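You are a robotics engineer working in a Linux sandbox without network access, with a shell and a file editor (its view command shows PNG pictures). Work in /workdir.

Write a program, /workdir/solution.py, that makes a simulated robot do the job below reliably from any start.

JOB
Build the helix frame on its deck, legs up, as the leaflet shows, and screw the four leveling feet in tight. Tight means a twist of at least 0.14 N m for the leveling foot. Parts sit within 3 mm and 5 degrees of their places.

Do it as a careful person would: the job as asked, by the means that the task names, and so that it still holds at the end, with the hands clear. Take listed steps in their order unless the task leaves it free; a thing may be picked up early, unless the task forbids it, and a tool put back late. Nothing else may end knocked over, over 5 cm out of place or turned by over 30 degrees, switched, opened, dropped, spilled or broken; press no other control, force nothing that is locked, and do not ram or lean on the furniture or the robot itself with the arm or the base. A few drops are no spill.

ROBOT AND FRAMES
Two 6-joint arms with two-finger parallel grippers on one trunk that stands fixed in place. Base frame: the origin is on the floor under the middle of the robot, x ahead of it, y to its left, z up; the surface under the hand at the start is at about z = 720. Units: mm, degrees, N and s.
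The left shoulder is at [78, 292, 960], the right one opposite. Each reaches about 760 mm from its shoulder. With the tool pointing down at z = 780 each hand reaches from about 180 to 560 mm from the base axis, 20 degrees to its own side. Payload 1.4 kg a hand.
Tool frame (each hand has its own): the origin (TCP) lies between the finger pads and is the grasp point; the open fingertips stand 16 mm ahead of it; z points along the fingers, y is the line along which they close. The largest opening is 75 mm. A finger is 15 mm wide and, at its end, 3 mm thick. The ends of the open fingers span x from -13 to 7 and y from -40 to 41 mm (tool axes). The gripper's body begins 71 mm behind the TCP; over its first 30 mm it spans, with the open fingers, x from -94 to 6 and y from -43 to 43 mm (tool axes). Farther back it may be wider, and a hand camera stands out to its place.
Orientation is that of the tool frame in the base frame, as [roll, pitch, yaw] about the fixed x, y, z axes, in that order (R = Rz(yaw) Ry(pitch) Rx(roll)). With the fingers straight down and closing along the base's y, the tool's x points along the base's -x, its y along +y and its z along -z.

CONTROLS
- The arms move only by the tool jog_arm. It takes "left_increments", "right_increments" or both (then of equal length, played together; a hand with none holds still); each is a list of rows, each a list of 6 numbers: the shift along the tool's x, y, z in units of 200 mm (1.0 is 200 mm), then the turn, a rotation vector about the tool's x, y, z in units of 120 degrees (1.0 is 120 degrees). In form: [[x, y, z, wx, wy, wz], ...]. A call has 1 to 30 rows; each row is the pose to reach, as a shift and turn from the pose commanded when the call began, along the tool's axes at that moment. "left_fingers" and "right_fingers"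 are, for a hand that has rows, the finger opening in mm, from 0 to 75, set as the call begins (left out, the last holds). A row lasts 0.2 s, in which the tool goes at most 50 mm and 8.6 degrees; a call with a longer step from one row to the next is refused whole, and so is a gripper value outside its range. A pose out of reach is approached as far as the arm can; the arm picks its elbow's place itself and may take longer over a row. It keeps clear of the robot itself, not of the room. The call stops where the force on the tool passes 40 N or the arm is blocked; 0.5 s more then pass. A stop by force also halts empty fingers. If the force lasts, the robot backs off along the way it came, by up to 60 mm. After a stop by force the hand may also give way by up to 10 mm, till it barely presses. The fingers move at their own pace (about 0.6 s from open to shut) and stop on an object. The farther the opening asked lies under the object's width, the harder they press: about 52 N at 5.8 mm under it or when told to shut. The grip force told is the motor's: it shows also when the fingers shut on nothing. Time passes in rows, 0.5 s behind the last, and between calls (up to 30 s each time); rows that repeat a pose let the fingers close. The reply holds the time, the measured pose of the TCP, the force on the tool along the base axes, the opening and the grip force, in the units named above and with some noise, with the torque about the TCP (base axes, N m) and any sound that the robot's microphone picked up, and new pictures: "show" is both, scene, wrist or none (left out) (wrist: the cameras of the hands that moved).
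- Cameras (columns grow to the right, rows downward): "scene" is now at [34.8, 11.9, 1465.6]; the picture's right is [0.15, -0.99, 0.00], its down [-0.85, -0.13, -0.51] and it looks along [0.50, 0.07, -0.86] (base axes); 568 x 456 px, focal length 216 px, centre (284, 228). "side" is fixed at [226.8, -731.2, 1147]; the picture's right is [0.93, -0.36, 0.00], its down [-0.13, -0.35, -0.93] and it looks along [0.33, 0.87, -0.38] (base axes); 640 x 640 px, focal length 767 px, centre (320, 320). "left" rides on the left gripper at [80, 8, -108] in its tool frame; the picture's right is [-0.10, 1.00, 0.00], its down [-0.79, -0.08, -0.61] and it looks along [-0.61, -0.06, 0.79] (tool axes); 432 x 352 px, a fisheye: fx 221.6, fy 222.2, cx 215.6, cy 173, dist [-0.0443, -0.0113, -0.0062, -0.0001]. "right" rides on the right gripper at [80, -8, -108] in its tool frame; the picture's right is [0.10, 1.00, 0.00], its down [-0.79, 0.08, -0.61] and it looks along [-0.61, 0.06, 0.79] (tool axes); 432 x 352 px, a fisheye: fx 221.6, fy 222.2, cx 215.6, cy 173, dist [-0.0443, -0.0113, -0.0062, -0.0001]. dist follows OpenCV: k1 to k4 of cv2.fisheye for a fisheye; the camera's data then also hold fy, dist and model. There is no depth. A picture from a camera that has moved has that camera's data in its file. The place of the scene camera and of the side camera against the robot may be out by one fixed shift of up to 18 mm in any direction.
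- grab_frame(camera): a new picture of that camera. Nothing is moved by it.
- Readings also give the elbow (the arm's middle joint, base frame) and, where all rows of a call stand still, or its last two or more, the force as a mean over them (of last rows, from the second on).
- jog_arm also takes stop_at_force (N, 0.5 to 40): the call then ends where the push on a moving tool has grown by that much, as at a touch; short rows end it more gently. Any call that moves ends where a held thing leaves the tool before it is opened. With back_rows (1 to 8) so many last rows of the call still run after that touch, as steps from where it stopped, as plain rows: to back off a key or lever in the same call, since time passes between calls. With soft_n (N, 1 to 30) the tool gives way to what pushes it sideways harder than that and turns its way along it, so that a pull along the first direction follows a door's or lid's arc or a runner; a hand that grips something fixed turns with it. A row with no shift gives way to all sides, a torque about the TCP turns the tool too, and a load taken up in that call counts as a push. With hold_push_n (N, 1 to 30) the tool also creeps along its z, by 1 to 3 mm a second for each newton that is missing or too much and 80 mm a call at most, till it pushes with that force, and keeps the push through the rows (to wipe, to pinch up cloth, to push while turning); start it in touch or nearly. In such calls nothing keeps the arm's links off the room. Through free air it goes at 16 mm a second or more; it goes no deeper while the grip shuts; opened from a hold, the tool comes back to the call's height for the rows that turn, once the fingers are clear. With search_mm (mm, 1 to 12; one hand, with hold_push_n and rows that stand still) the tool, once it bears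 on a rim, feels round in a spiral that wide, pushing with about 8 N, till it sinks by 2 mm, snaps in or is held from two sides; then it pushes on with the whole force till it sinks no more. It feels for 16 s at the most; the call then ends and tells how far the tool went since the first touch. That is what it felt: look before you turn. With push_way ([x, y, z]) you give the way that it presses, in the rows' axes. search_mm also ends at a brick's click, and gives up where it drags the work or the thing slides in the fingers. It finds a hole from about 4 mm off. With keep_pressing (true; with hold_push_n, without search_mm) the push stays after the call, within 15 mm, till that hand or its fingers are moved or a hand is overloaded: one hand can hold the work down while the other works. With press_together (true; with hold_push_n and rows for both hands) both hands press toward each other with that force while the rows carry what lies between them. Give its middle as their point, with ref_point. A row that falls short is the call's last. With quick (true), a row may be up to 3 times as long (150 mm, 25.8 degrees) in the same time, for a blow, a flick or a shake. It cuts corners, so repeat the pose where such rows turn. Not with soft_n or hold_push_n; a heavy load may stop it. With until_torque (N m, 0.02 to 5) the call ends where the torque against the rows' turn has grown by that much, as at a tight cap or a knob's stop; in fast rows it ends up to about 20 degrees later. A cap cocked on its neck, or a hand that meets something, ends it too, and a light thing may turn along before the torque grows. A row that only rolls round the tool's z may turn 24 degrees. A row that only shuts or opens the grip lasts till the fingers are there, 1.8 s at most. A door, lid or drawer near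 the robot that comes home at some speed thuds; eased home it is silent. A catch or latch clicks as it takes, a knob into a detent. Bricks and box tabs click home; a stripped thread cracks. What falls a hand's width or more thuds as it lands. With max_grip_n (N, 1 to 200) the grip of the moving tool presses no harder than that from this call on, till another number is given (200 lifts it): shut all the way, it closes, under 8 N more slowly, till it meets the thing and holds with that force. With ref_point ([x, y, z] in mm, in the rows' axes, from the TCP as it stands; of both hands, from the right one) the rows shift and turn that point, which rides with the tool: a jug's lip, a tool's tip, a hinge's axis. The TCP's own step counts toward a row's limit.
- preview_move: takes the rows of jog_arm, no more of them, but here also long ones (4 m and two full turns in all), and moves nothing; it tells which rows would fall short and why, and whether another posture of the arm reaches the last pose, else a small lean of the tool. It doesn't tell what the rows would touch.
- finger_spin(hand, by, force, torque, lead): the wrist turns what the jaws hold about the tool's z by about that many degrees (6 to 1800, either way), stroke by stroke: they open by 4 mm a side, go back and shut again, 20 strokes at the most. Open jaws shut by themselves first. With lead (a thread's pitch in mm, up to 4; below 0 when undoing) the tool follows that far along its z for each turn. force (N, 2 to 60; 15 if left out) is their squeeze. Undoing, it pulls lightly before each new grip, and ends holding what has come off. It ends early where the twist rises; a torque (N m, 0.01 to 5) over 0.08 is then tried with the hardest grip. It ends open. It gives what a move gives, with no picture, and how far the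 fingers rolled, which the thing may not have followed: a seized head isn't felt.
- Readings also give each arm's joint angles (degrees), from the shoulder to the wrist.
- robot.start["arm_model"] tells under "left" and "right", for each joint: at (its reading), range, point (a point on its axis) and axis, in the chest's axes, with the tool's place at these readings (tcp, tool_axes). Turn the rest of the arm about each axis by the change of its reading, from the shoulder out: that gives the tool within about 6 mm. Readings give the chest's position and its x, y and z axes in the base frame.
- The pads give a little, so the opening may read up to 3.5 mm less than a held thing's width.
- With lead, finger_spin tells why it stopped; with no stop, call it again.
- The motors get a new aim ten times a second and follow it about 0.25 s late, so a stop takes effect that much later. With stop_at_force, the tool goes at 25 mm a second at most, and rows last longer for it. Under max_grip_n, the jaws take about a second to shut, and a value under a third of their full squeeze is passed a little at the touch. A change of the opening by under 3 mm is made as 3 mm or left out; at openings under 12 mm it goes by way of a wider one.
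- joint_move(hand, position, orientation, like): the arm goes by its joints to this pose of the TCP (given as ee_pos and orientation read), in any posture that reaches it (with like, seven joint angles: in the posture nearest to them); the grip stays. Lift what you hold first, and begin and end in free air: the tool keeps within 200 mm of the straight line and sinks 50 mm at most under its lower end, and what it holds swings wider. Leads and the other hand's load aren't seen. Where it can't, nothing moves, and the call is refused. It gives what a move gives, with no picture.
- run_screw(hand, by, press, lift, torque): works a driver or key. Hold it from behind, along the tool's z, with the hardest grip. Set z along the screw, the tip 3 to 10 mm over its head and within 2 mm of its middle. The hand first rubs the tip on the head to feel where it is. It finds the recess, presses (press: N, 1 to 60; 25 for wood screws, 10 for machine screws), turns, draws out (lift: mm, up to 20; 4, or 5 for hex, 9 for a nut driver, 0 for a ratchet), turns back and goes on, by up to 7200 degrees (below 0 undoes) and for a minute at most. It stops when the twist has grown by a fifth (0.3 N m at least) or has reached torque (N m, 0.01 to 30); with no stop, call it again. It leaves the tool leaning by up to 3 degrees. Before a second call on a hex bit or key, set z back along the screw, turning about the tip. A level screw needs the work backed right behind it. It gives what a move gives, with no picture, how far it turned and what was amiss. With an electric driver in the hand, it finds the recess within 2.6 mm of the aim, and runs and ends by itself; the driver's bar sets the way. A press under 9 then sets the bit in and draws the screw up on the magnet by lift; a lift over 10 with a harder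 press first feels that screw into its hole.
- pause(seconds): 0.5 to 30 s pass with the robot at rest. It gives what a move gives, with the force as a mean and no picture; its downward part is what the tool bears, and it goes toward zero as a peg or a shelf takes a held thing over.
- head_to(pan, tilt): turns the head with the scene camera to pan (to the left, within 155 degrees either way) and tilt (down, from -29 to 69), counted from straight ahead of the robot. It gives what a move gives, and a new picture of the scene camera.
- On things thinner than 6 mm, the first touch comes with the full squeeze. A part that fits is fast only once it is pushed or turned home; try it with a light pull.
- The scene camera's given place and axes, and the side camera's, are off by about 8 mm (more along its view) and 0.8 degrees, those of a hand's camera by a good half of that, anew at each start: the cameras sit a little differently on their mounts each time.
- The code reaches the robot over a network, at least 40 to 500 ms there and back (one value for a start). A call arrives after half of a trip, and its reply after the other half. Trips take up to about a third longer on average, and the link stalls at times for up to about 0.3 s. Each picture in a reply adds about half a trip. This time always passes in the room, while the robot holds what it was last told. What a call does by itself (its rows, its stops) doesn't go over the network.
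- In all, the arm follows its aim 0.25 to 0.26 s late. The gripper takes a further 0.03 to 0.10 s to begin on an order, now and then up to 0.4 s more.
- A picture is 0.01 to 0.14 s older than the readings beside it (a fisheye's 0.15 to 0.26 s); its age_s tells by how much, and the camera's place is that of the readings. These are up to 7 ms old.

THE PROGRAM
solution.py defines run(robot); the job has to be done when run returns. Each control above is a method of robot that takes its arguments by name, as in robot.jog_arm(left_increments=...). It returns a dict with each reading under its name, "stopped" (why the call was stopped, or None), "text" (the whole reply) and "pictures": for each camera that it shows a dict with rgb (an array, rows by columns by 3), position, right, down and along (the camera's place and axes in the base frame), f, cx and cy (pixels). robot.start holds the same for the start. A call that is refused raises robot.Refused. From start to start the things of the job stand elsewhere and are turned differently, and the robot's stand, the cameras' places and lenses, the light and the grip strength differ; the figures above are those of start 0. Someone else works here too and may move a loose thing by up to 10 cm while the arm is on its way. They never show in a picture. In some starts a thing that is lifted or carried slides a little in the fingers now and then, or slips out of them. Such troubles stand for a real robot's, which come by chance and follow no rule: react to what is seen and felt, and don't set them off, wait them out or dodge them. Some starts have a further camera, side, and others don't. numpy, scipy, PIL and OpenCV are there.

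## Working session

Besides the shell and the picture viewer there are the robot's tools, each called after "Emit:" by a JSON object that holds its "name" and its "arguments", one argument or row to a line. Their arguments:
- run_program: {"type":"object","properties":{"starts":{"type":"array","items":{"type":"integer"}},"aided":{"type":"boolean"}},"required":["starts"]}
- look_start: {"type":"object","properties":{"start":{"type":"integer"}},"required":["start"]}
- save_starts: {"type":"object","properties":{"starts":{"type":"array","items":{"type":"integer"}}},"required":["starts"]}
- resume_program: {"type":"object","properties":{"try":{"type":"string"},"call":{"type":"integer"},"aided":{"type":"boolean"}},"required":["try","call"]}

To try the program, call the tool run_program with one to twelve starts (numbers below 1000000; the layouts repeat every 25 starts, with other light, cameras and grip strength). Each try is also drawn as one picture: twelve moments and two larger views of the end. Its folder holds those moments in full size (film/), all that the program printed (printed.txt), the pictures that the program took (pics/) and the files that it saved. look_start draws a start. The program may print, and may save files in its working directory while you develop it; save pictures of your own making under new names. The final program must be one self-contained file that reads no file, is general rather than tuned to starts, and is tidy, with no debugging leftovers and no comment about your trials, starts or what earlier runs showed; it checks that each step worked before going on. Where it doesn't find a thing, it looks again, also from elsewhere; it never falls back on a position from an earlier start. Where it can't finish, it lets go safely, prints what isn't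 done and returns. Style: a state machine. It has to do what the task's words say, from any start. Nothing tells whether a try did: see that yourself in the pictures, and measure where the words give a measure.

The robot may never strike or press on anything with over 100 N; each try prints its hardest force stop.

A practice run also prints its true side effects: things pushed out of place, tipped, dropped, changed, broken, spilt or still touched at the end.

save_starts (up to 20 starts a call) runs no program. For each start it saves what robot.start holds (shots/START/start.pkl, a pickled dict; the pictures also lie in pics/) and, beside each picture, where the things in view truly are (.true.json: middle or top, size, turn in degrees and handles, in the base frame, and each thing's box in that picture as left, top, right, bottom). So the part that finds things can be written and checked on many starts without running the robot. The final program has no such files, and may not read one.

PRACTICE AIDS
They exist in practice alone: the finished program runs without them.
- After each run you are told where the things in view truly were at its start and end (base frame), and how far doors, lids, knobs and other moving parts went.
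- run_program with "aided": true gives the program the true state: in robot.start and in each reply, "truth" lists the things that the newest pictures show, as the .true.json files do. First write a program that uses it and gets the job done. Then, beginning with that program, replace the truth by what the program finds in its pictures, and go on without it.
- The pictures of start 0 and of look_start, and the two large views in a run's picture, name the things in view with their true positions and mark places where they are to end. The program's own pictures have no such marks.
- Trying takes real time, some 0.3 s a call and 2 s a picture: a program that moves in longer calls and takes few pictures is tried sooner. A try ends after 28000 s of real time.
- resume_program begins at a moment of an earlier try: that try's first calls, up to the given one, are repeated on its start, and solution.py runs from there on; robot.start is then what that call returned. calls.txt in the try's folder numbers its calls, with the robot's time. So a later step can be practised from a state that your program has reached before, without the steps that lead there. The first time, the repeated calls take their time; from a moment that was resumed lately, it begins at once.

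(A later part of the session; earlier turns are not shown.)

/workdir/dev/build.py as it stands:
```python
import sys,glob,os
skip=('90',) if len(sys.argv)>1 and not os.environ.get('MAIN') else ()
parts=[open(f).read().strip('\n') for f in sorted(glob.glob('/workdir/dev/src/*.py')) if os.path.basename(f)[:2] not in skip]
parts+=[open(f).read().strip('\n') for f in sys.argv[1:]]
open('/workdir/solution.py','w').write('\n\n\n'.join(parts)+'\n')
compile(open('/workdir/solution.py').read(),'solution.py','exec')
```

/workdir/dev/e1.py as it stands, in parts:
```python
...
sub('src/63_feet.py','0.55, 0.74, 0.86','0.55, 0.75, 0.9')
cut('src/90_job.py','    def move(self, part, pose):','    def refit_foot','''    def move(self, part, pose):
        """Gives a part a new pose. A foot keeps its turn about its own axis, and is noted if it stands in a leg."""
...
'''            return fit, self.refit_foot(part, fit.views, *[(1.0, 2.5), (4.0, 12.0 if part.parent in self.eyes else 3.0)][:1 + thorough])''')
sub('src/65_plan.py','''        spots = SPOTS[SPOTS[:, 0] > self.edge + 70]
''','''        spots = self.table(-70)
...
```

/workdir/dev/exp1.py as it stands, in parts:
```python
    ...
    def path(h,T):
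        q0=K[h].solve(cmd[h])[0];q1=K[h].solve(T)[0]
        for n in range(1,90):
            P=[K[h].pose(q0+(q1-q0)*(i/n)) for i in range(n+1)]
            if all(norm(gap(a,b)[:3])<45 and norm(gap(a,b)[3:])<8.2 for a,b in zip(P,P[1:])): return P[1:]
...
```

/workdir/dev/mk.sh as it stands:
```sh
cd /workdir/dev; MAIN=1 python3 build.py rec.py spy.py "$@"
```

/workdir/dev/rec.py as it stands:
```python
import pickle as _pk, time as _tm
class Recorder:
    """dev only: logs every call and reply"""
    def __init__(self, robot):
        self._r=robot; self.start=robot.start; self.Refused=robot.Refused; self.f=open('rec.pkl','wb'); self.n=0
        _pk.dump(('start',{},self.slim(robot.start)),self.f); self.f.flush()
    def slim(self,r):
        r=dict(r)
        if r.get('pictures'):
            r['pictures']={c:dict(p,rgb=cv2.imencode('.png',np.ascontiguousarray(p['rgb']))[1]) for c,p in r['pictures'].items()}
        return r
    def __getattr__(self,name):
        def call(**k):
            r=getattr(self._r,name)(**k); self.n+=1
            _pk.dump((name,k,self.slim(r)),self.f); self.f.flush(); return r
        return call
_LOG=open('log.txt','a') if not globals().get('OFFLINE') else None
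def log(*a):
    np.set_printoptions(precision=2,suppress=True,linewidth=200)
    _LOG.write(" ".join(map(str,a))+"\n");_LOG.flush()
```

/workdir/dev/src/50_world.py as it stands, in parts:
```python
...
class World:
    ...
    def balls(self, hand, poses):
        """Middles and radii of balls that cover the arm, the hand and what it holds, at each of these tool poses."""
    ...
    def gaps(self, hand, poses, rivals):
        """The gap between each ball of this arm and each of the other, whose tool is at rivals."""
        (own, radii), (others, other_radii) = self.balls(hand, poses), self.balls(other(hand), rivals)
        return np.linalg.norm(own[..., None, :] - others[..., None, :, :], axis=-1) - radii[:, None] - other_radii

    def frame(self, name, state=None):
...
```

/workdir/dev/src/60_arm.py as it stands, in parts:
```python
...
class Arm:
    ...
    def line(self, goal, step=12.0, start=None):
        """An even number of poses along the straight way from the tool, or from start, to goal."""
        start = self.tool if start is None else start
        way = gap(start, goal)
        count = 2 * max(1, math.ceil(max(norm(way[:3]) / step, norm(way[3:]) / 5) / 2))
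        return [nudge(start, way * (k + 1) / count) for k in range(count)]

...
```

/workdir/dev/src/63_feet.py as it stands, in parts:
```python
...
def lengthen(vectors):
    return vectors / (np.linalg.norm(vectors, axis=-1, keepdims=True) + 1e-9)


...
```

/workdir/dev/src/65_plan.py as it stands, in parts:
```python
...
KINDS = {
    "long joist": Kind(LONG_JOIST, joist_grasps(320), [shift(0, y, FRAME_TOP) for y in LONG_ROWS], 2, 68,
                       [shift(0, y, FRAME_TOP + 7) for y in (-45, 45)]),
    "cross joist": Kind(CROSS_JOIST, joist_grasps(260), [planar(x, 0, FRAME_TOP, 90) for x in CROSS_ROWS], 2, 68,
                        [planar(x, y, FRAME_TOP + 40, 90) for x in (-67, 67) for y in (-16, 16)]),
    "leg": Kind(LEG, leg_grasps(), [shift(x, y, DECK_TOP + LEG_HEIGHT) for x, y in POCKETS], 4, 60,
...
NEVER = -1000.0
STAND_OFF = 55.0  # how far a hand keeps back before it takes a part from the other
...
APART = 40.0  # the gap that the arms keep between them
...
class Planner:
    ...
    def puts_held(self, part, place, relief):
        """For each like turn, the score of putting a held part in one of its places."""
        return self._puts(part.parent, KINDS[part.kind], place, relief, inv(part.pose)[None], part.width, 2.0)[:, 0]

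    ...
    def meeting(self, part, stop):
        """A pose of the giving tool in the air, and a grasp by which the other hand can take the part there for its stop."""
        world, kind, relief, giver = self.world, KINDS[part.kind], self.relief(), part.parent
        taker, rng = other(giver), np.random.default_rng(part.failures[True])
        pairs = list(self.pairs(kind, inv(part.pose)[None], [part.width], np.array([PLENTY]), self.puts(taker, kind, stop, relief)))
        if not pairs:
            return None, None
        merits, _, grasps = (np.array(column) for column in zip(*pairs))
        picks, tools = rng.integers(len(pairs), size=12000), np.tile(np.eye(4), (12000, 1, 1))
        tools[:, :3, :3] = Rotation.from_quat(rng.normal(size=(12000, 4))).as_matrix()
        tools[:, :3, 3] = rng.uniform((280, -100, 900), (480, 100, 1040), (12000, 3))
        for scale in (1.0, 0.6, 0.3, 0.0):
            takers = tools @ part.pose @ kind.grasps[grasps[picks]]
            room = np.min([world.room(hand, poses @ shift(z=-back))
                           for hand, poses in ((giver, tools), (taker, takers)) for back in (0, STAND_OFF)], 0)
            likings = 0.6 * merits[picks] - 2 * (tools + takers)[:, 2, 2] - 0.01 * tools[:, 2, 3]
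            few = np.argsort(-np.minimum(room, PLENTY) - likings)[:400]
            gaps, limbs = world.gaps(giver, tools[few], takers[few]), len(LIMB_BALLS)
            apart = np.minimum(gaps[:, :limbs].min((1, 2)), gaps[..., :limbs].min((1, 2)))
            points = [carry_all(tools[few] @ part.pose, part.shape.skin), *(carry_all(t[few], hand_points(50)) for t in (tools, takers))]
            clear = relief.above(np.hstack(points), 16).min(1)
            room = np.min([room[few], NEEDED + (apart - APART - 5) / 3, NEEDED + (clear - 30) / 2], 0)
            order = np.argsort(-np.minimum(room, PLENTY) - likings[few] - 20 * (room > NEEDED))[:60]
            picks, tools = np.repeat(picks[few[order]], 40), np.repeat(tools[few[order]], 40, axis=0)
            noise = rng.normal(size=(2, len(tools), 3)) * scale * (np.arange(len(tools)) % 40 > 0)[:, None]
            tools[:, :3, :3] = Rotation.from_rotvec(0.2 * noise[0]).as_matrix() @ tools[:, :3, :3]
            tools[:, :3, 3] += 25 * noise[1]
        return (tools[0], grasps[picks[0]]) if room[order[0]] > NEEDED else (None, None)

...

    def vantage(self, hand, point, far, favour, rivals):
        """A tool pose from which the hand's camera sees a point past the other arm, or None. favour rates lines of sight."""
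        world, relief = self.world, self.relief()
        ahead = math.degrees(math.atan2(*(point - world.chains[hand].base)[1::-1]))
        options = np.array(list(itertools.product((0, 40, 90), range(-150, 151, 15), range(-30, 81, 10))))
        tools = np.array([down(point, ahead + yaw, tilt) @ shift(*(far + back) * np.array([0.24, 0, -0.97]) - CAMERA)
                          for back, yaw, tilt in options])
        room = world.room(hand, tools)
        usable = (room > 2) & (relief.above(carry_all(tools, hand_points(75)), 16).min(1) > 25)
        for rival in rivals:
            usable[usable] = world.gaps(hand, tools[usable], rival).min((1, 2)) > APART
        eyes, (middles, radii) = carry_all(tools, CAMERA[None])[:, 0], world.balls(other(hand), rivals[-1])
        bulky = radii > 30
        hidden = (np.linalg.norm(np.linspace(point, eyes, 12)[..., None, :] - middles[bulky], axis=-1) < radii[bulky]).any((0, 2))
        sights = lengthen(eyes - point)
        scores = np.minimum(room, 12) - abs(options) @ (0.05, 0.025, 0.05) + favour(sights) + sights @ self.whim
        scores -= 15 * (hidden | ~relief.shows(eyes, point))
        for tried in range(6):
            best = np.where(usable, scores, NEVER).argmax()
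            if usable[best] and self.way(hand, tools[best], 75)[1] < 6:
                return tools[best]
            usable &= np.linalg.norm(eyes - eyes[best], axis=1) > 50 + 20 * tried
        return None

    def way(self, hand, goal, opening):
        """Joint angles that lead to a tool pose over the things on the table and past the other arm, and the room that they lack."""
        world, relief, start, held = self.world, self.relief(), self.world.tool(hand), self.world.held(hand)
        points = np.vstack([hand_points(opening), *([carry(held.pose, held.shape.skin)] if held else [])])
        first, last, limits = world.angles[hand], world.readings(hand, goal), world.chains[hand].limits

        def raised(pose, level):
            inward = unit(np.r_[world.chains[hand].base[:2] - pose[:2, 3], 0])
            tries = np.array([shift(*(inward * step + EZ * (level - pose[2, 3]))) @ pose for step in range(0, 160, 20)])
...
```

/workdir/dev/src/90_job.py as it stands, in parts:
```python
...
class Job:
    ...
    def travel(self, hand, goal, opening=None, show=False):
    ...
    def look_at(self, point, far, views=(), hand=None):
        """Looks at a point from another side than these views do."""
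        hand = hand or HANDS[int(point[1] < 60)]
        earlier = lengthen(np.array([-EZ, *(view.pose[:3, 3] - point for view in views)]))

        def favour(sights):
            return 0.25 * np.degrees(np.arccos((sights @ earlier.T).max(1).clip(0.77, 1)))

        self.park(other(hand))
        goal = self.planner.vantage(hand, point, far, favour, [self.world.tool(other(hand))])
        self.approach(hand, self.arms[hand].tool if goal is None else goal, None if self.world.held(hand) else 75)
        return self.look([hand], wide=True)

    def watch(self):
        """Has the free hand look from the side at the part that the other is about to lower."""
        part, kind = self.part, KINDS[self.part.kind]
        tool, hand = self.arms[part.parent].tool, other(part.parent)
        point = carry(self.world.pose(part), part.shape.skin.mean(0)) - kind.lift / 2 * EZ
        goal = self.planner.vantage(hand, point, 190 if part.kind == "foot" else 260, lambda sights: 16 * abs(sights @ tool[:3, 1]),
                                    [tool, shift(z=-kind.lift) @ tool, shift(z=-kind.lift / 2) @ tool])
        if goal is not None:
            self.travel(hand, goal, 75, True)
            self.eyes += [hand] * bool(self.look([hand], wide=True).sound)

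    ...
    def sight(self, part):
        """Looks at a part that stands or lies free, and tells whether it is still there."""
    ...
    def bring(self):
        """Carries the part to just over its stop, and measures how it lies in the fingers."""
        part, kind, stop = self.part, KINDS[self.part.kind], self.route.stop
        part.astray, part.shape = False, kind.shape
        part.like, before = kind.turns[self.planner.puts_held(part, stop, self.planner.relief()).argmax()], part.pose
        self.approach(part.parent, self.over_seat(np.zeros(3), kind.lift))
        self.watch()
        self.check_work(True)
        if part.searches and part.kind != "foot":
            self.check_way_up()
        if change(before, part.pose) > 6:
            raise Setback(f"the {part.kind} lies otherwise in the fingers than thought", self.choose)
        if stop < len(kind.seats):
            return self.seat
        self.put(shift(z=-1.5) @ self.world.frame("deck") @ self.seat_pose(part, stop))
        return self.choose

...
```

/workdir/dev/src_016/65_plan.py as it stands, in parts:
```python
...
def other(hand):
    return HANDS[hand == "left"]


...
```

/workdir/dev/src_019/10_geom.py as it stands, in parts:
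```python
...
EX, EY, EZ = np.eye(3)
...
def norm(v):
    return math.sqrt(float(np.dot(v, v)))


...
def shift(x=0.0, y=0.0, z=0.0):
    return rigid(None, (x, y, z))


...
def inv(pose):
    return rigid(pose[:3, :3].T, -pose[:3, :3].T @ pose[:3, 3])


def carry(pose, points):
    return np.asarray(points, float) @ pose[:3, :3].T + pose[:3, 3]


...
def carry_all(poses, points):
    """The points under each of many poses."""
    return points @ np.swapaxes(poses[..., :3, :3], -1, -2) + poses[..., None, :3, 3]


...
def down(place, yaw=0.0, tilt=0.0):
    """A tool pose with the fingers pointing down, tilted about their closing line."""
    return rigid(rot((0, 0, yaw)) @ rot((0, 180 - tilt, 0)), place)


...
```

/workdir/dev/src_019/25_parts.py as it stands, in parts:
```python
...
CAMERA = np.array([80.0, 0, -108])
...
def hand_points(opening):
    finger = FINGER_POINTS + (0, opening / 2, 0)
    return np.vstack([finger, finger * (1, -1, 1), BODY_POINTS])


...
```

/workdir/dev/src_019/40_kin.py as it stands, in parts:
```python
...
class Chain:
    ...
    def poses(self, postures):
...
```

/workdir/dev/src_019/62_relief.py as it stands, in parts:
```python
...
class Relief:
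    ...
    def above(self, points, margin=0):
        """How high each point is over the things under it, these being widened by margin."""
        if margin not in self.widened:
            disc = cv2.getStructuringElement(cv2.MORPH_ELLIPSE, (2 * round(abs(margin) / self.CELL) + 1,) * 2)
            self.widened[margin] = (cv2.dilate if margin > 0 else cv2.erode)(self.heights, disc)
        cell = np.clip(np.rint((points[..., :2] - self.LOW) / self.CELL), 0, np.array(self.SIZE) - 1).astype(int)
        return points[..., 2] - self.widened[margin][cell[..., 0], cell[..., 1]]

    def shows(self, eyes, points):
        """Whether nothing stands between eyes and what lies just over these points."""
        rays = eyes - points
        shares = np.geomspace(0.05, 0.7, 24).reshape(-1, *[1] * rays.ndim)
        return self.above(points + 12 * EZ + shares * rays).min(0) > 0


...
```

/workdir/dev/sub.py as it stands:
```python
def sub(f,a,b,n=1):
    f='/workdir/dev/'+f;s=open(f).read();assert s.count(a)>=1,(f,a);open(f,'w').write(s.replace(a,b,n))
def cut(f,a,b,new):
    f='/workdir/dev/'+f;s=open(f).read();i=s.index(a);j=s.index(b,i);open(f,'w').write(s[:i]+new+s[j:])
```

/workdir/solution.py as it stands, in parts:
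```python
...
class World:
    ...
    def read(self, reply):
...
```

```bash
cd /workdir/dev; cat > /tmp/e3.py <<'EOF'
import sys; sys.path.insert(0,'/workdir/dev')
from sub import *
sub('src/65_plan.py','''            points = [carry_all(tools[few] @ part.pose, part.shape.skin), *(carry_all(t[few], hand_points(50)) for t in (tools, takers))]
''','''            points = [carry_all(poses[few] @ shift(z=-back), hand_points(50)) for poses in (tools, takers) for back in (0, STAND_OFF)]
            points.append(carry_all(tools[few] @ part.pose, part.shape.skin))
''')
cut('src/65_plan.py','''    def vantage(self''','''    def way(self''','''    def outlooks(self, hand, point, far, favour, rivals):
        """Tool poses from which the hand's camera sees a point past the other arm, and their scores. favour rates lines of sight."""
        world, relief = self.world, self.relief()
        ahead = math.degrees(math.atan2(*(point - world.chains[hand].base)[1::-1]))
        options = np.array(list(itertools.product((0, 40, 90), range(-150, 151, 15), range(-30, 81, 10))))
        tools = np.array([down(point, ahead + yaw, tilt) @ shift(*(far + back) * np.array([0.24, 0, -0.97]) - CAMERA)
                          for back, yaw, tilt in options])
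        room = world.room(hand, tools)
        usable = (room > 2) & (relief.above(carry_all(tools, hand_points(75)), 16).min(1) > 25)
        for rival in rivals:
            usable[usable] = world.gaps(hand, tools[usable], rival).min((1, 2)) > APART
        eyes, (middles, radii) = carry_all(tools, CAMERA[None])[:, 0], world.balls(other(hand), rivals[-1])
        bulky = radii > 30
        hidden = (np.linalg.norm(np.linspace(point, eyes, 12)[..., None, :] - middles[bulky], axis=-1) < radii[bulky]).any((0, 2))
        sights = lengthen(eyes - point)
        scores = np.minimum(room, 12) - abs(options) @ (0.05, 0.025, 0.05) + favour(sights) + sights @ self.whim
        return tools, np.where(usable, scores - 15 * (hidden | ~relief.shows(eyes, point)), NEVER)

    def side_views(self, part, tool):
        """The free hand's outlooks on a part that the other is about to lower from this pose: along the fingers' closing line."""
        lift, small = KINDS[part.kind].lift, part.kind == "foot"

        def favour(sights):
            return 16 * abs(sights @ tool[:3, 1]) - 12 * small * (sights[:, 0] - 0.3).clip(0)  # a foot hardly shows against the robot

        return self.outlooks(other(part.parent), carry(tool @ part.pose, part.shape.skin.mean(0)) - lift / 2 * EZ,
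                             190 if small else 260, favour, [tool, shift(z=-lift) @ tool, shift(z=-lift / 2) @ tool])

    def like_turn(self, part, stop):
        """The like turn in which a held part is best put at its stop, with the free hand looking on."""
        kind, scores = KINDS[part.kind], self.puts_held(part, stop, self.relief())
        tools = shift(z=kind.lift) @ self.world.frame("deck") @ kind.places[stop] @ kind.turns @ inv(part.pose)
        good = np.flatnonzero(scores > scores.max() - 7)
        return kind.turns[max(good, key=lambda at: scores[at] + 0.25 * self.side_views(part, tools[at])[1].max(initial=-10))]

    def vantage(self, hand, tools, scores):
        """The best of these outlooks to which the hand finds a way, or None."""
        eyes = carry_all(tools, CAMERA[None])[:, 0]
        for tried in range(6):
            best = scores.argmax()
            if scores[best] > NEVER and self.way(hand, tools[best], 75)[1] < 6:
                return tools[best]
            scores = np.where(np.linalg.norm(eyes - eyes[best], axis=1) > 50 + 20 * tried, scores, NEVER)
        return None

''')
sub('src/90_job.py','''        goal = self.planner.vantage(hand, point, far, favour, [self.world.tool(other(hand))])
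''','''        goal = self.planner.vantage(hand, *self.planner.outlooks(hand, point, far, favour, [self.world.tool(other(hand))]))
''')
cut('src/90_job.py','''        part, kind = self.part, KINDS[self.part.kind]
        tool, hand = self.arms[part.parent].tool, other(part.parent)''','''        if goal is not None:
            self.travel(hand, goal, 75, True)''','''        hand = other(self.part.parent)
        goal = self.planner.vantage(hand, *self.planner.side_views(self.part, self.world.tool(self.part.parent)))
''')
sub('src/90_job.py','''kind.turns[self.planner.puts_held(part, stop, self.planner.relief()).argmax()], part.pose''','''self.planner.like_turn(part, stop), part.pose''')
EOF
python3 /tmp/e3.py; (python3 mock.py 0 1 2 3 4 5 6 7 8 9 10 11 12 > /tmp/m1.txt 2>&1 & python3 mock.py 13 14 15 16 17 18 19 20 21 22 23 24 > /tmp/m2.txt 2>&1; wait); cat /tmp/m1.txt /tmp/m2.txt | cut -c1-200
```

```text
0 t=1362 calls=634 pics=343 cpu=23 lL16 lL16 lL16 cL14 cL14 cL15 gL7 gR13 gR15 gR16 fL12 fR14 fR16 fR16 {} [('choose', 8), ('bring', 6), ('take', 2)] []
1 t=1517 calls=705 pics=378 cpu=28 lL6 lL14 lL16 cLr3 cR12 cL13 cL14 gR13 gR15 gR10 gR16 fRp-0H fRp4H fR14 fR15 {} [('choose', 9), ('bring', 7), ('hand_over', 3)] []
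2 t=1351 calls=631 pics=339 cpu=19 lR14 lL16 lL16 cL5 cL15 cL16! gR13 gR16 gR16 gR16 fR4 fR16 fR16 fR16 {} [('choose', 6), ('bring', 5), ('take', 2)] []
3 t=1421 calls=665 pics=360 cpu=17 lR10 lL14 lL15 cLr6 cR15 cL13 cL15 gR8 gR13 gR16 gR16 fR10 fR12 fR16 fR16 {} [('bring', 5), ('choose', 5), ('spin', 2)] []
4 t=1463 calls=666 pics=360 cpu=22 lL13 lL14 lL16 cLr6 cR16 cL15 cL16 gR13 gR16 gR16 gR16 fRp4H fRp4H fR7 fR16 {} [('choose', 8), ('bring', 4), ('hand_over', 3)] []
5 t=1445 calls=662 pics=358 cpu=20 lL16 lL16 lL16 cL14 cL15 cL15 gRr7 gL16 gR13 gR15 gR16 fRp4H fR10 fR15 fR16 {} [('choose', 6), ('bring', 5), ('take', 2)] []
6 t=1331 calls=618 pics=331 cpu=17 lL16 lL16 lL16! cL12 cL16 cL16 gR10 gR16 gR16 gR16 fR14 fR16 fR16 fR16! {} [('choose', 6), ('bring', 5), ('spin', 2)] []
7 t=1430 calls=660 pics=364 cpu=20 lL15 lL16 lL16 cLr6 cR16 cL15 cL15 gR13 gR16 gR16 gR16 fR14 fR14 fR16 fRd-19L fR14 {} [('choose', 7), ('bring', 6), ('take', 2)] []
8 t=1447 calls=660 pics=354 cpu=22 lL14! lR15 lL16 cLr6 cR16 cL14 cL16 gR15 gR16 gR16 gR16 fRp4H fRp4H fR13 fR16 {} [('choose', 8), ('bring', 5), ('hand_over', 2)] []
9 t=1424 calls=661 pics=351 cpu=19 lR14 lL15 lL16 cL12 cL14 cL15! gR13 gR16 gR16 gR16 fRp2H fR16 fR16 fR16 {} [('choose', 6), ('bring', 5), ('spin', 2)] []
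10 t=1439 calls=666 pics=359 cpu=20 lR14 lL14 lL16 cL12 cL14 cL14! gR13 gR16 gR16 gR16 fRp4H fR14 fR14 fRd-19L fR14 {} [('choose', 7), ('bring', 5), ('spin', 2)] []
11 t=1376 calls=638 pics=346 cpu=17 lL14 lL14! lL16 cLr6 cR16 cL14 cL16 gR15 gR16 gR16 gR16 fR14 fR14 fR16 fR16 {} [('bring', 6), ('choose', 5), ('take', 2)] []
12 t=1358 calls=630 pics=343 cpu=16 lL16 lL16 lL16 cL10 cL15 cL15 gR10 gR13 gR16 gR16 fR14 fR16 fR16 fR16 {} [('bring', 5), ('choose', 4), ('spin', 2)] []
13 t=1419 calls=661 pics=355 cpu=23 lL12 lL16 lL16 cL10 cL13 cL15 gR10 gR16 gR16 gR16 fRp4H fR12 fR14 fR16 {} [('choose', 7), ('bring', 6), ('take', 2)] []
14 t=1353 calls=623 pics=337 cpu=24 lL15 lL16 lL16 cL11 cL16 cL16 gR10 gR15! gR16 gR16 fR2 fR15 fR16 fR16 {} [('choose', 8), ('bring', 6), ('take', 2)] []
15 t=1450 calls=687 pics=372 cpu=19 lL14 lL16 lL16 cLr3 cR12 cL14 cL15 gR8 gR13 gR16 gR16 fR5 fR10 fR16 fR16 {} [('choose', 6), ('bring', 5), ('take', 2)] []
16 t=1359 calls=622 pics=329 cpu=19 lL16 lL16 lL16! cL12 cL16 cL16 gR10 gR15! gR16 gR16 fRp3H fR12 fR14 fR16! {} [('choose', 6), ('bring', 5), ('spin', 2)] []
17 t=1477 calls=668 pics=360 cpu=23 lL15 lL16 lL16 cLr6 cR16 cL15 cL15 gR10 gR13 gR16 gR16 fRp4H fRp4H fR14 fR14 {} [('choose', 8), ('bring', 5), ('hand_over', 3)] []
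18 t=1349 calls=623 pics=337 cpu=18 lL16 lL16 lL16 cL14 cL16 cL16 gR10 gR15! gR16 gR16 fR14 fL14 fR14 fR16 {} [('choose', 7), ('bring', 5), ('spin', 2)] []
19 t=1437 calls=661 pics=364 cpu=21 lL14 lL15 lL16 cLr6 cR16 cL15 cL16 gR13 gR15 gR16 gR16 fR10 fR16 fR16 fRd-19L fR16 {} [('choose', 7), ('bring', 6), ('take', 2)] []
20 t=1477 calls=694 pics=377 cpu=17 lLr-4 lR6 lL14 lL16 cLr6 cR15 cL13 cL14 gR13 gR15 gR10 gR16 fR12 fR13 fR15 fR16 {} [('bring', 5), ('choose', 5), ('take', 2)] []
21 t=1420 calls=667 pics=360 cpu=19 lR15 lL15 lL16 cLr4 cR14 cL14 cL14 gR13 gR16 gR16 gR16 fRp2H fR16 fR16 fR16 {} [('choose', 6), ('bring', 6), ('spin', 2)] []
22 t=1488 calls=675 pics=363 cpu=22 lR14 lL15 lL16! cLr6 cR16 cLr6 cR16 cL15 gR13 gR15 gR16 gR16 fRp2H fRp4H fR12 fR16 {} [('choose', 7), ('bring', 5), ('hand_over', 2)] []
23 t=1393 calls=636 pics=341 cpu=20 lL12 lL16 lL16 cL15 cL16 cL16 gR9 gR13! gR16 gR16 fRp4H fR12 fR14 fR14 {} [('choose', 7), ('bring', 5), ('spin', 2)] []
24 t=1421 calls=652 pics=355 cpu=18 lL12 lL14 lL16! cLr6 cR16 cLr6 cR16 cL16 gR13 gR15 gR16 gR16 fR14 fR16 fR16 fR16 {} [('bring', 6), ('choose', 5), ('take', 2)] []
```

```bash
cd /workdir/dev; sh mk.sh; python3 -c "import ast;ast.parse(open('/workdir/solution.py').read())"; cp -r src src_020
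```

```text
(no output)
```

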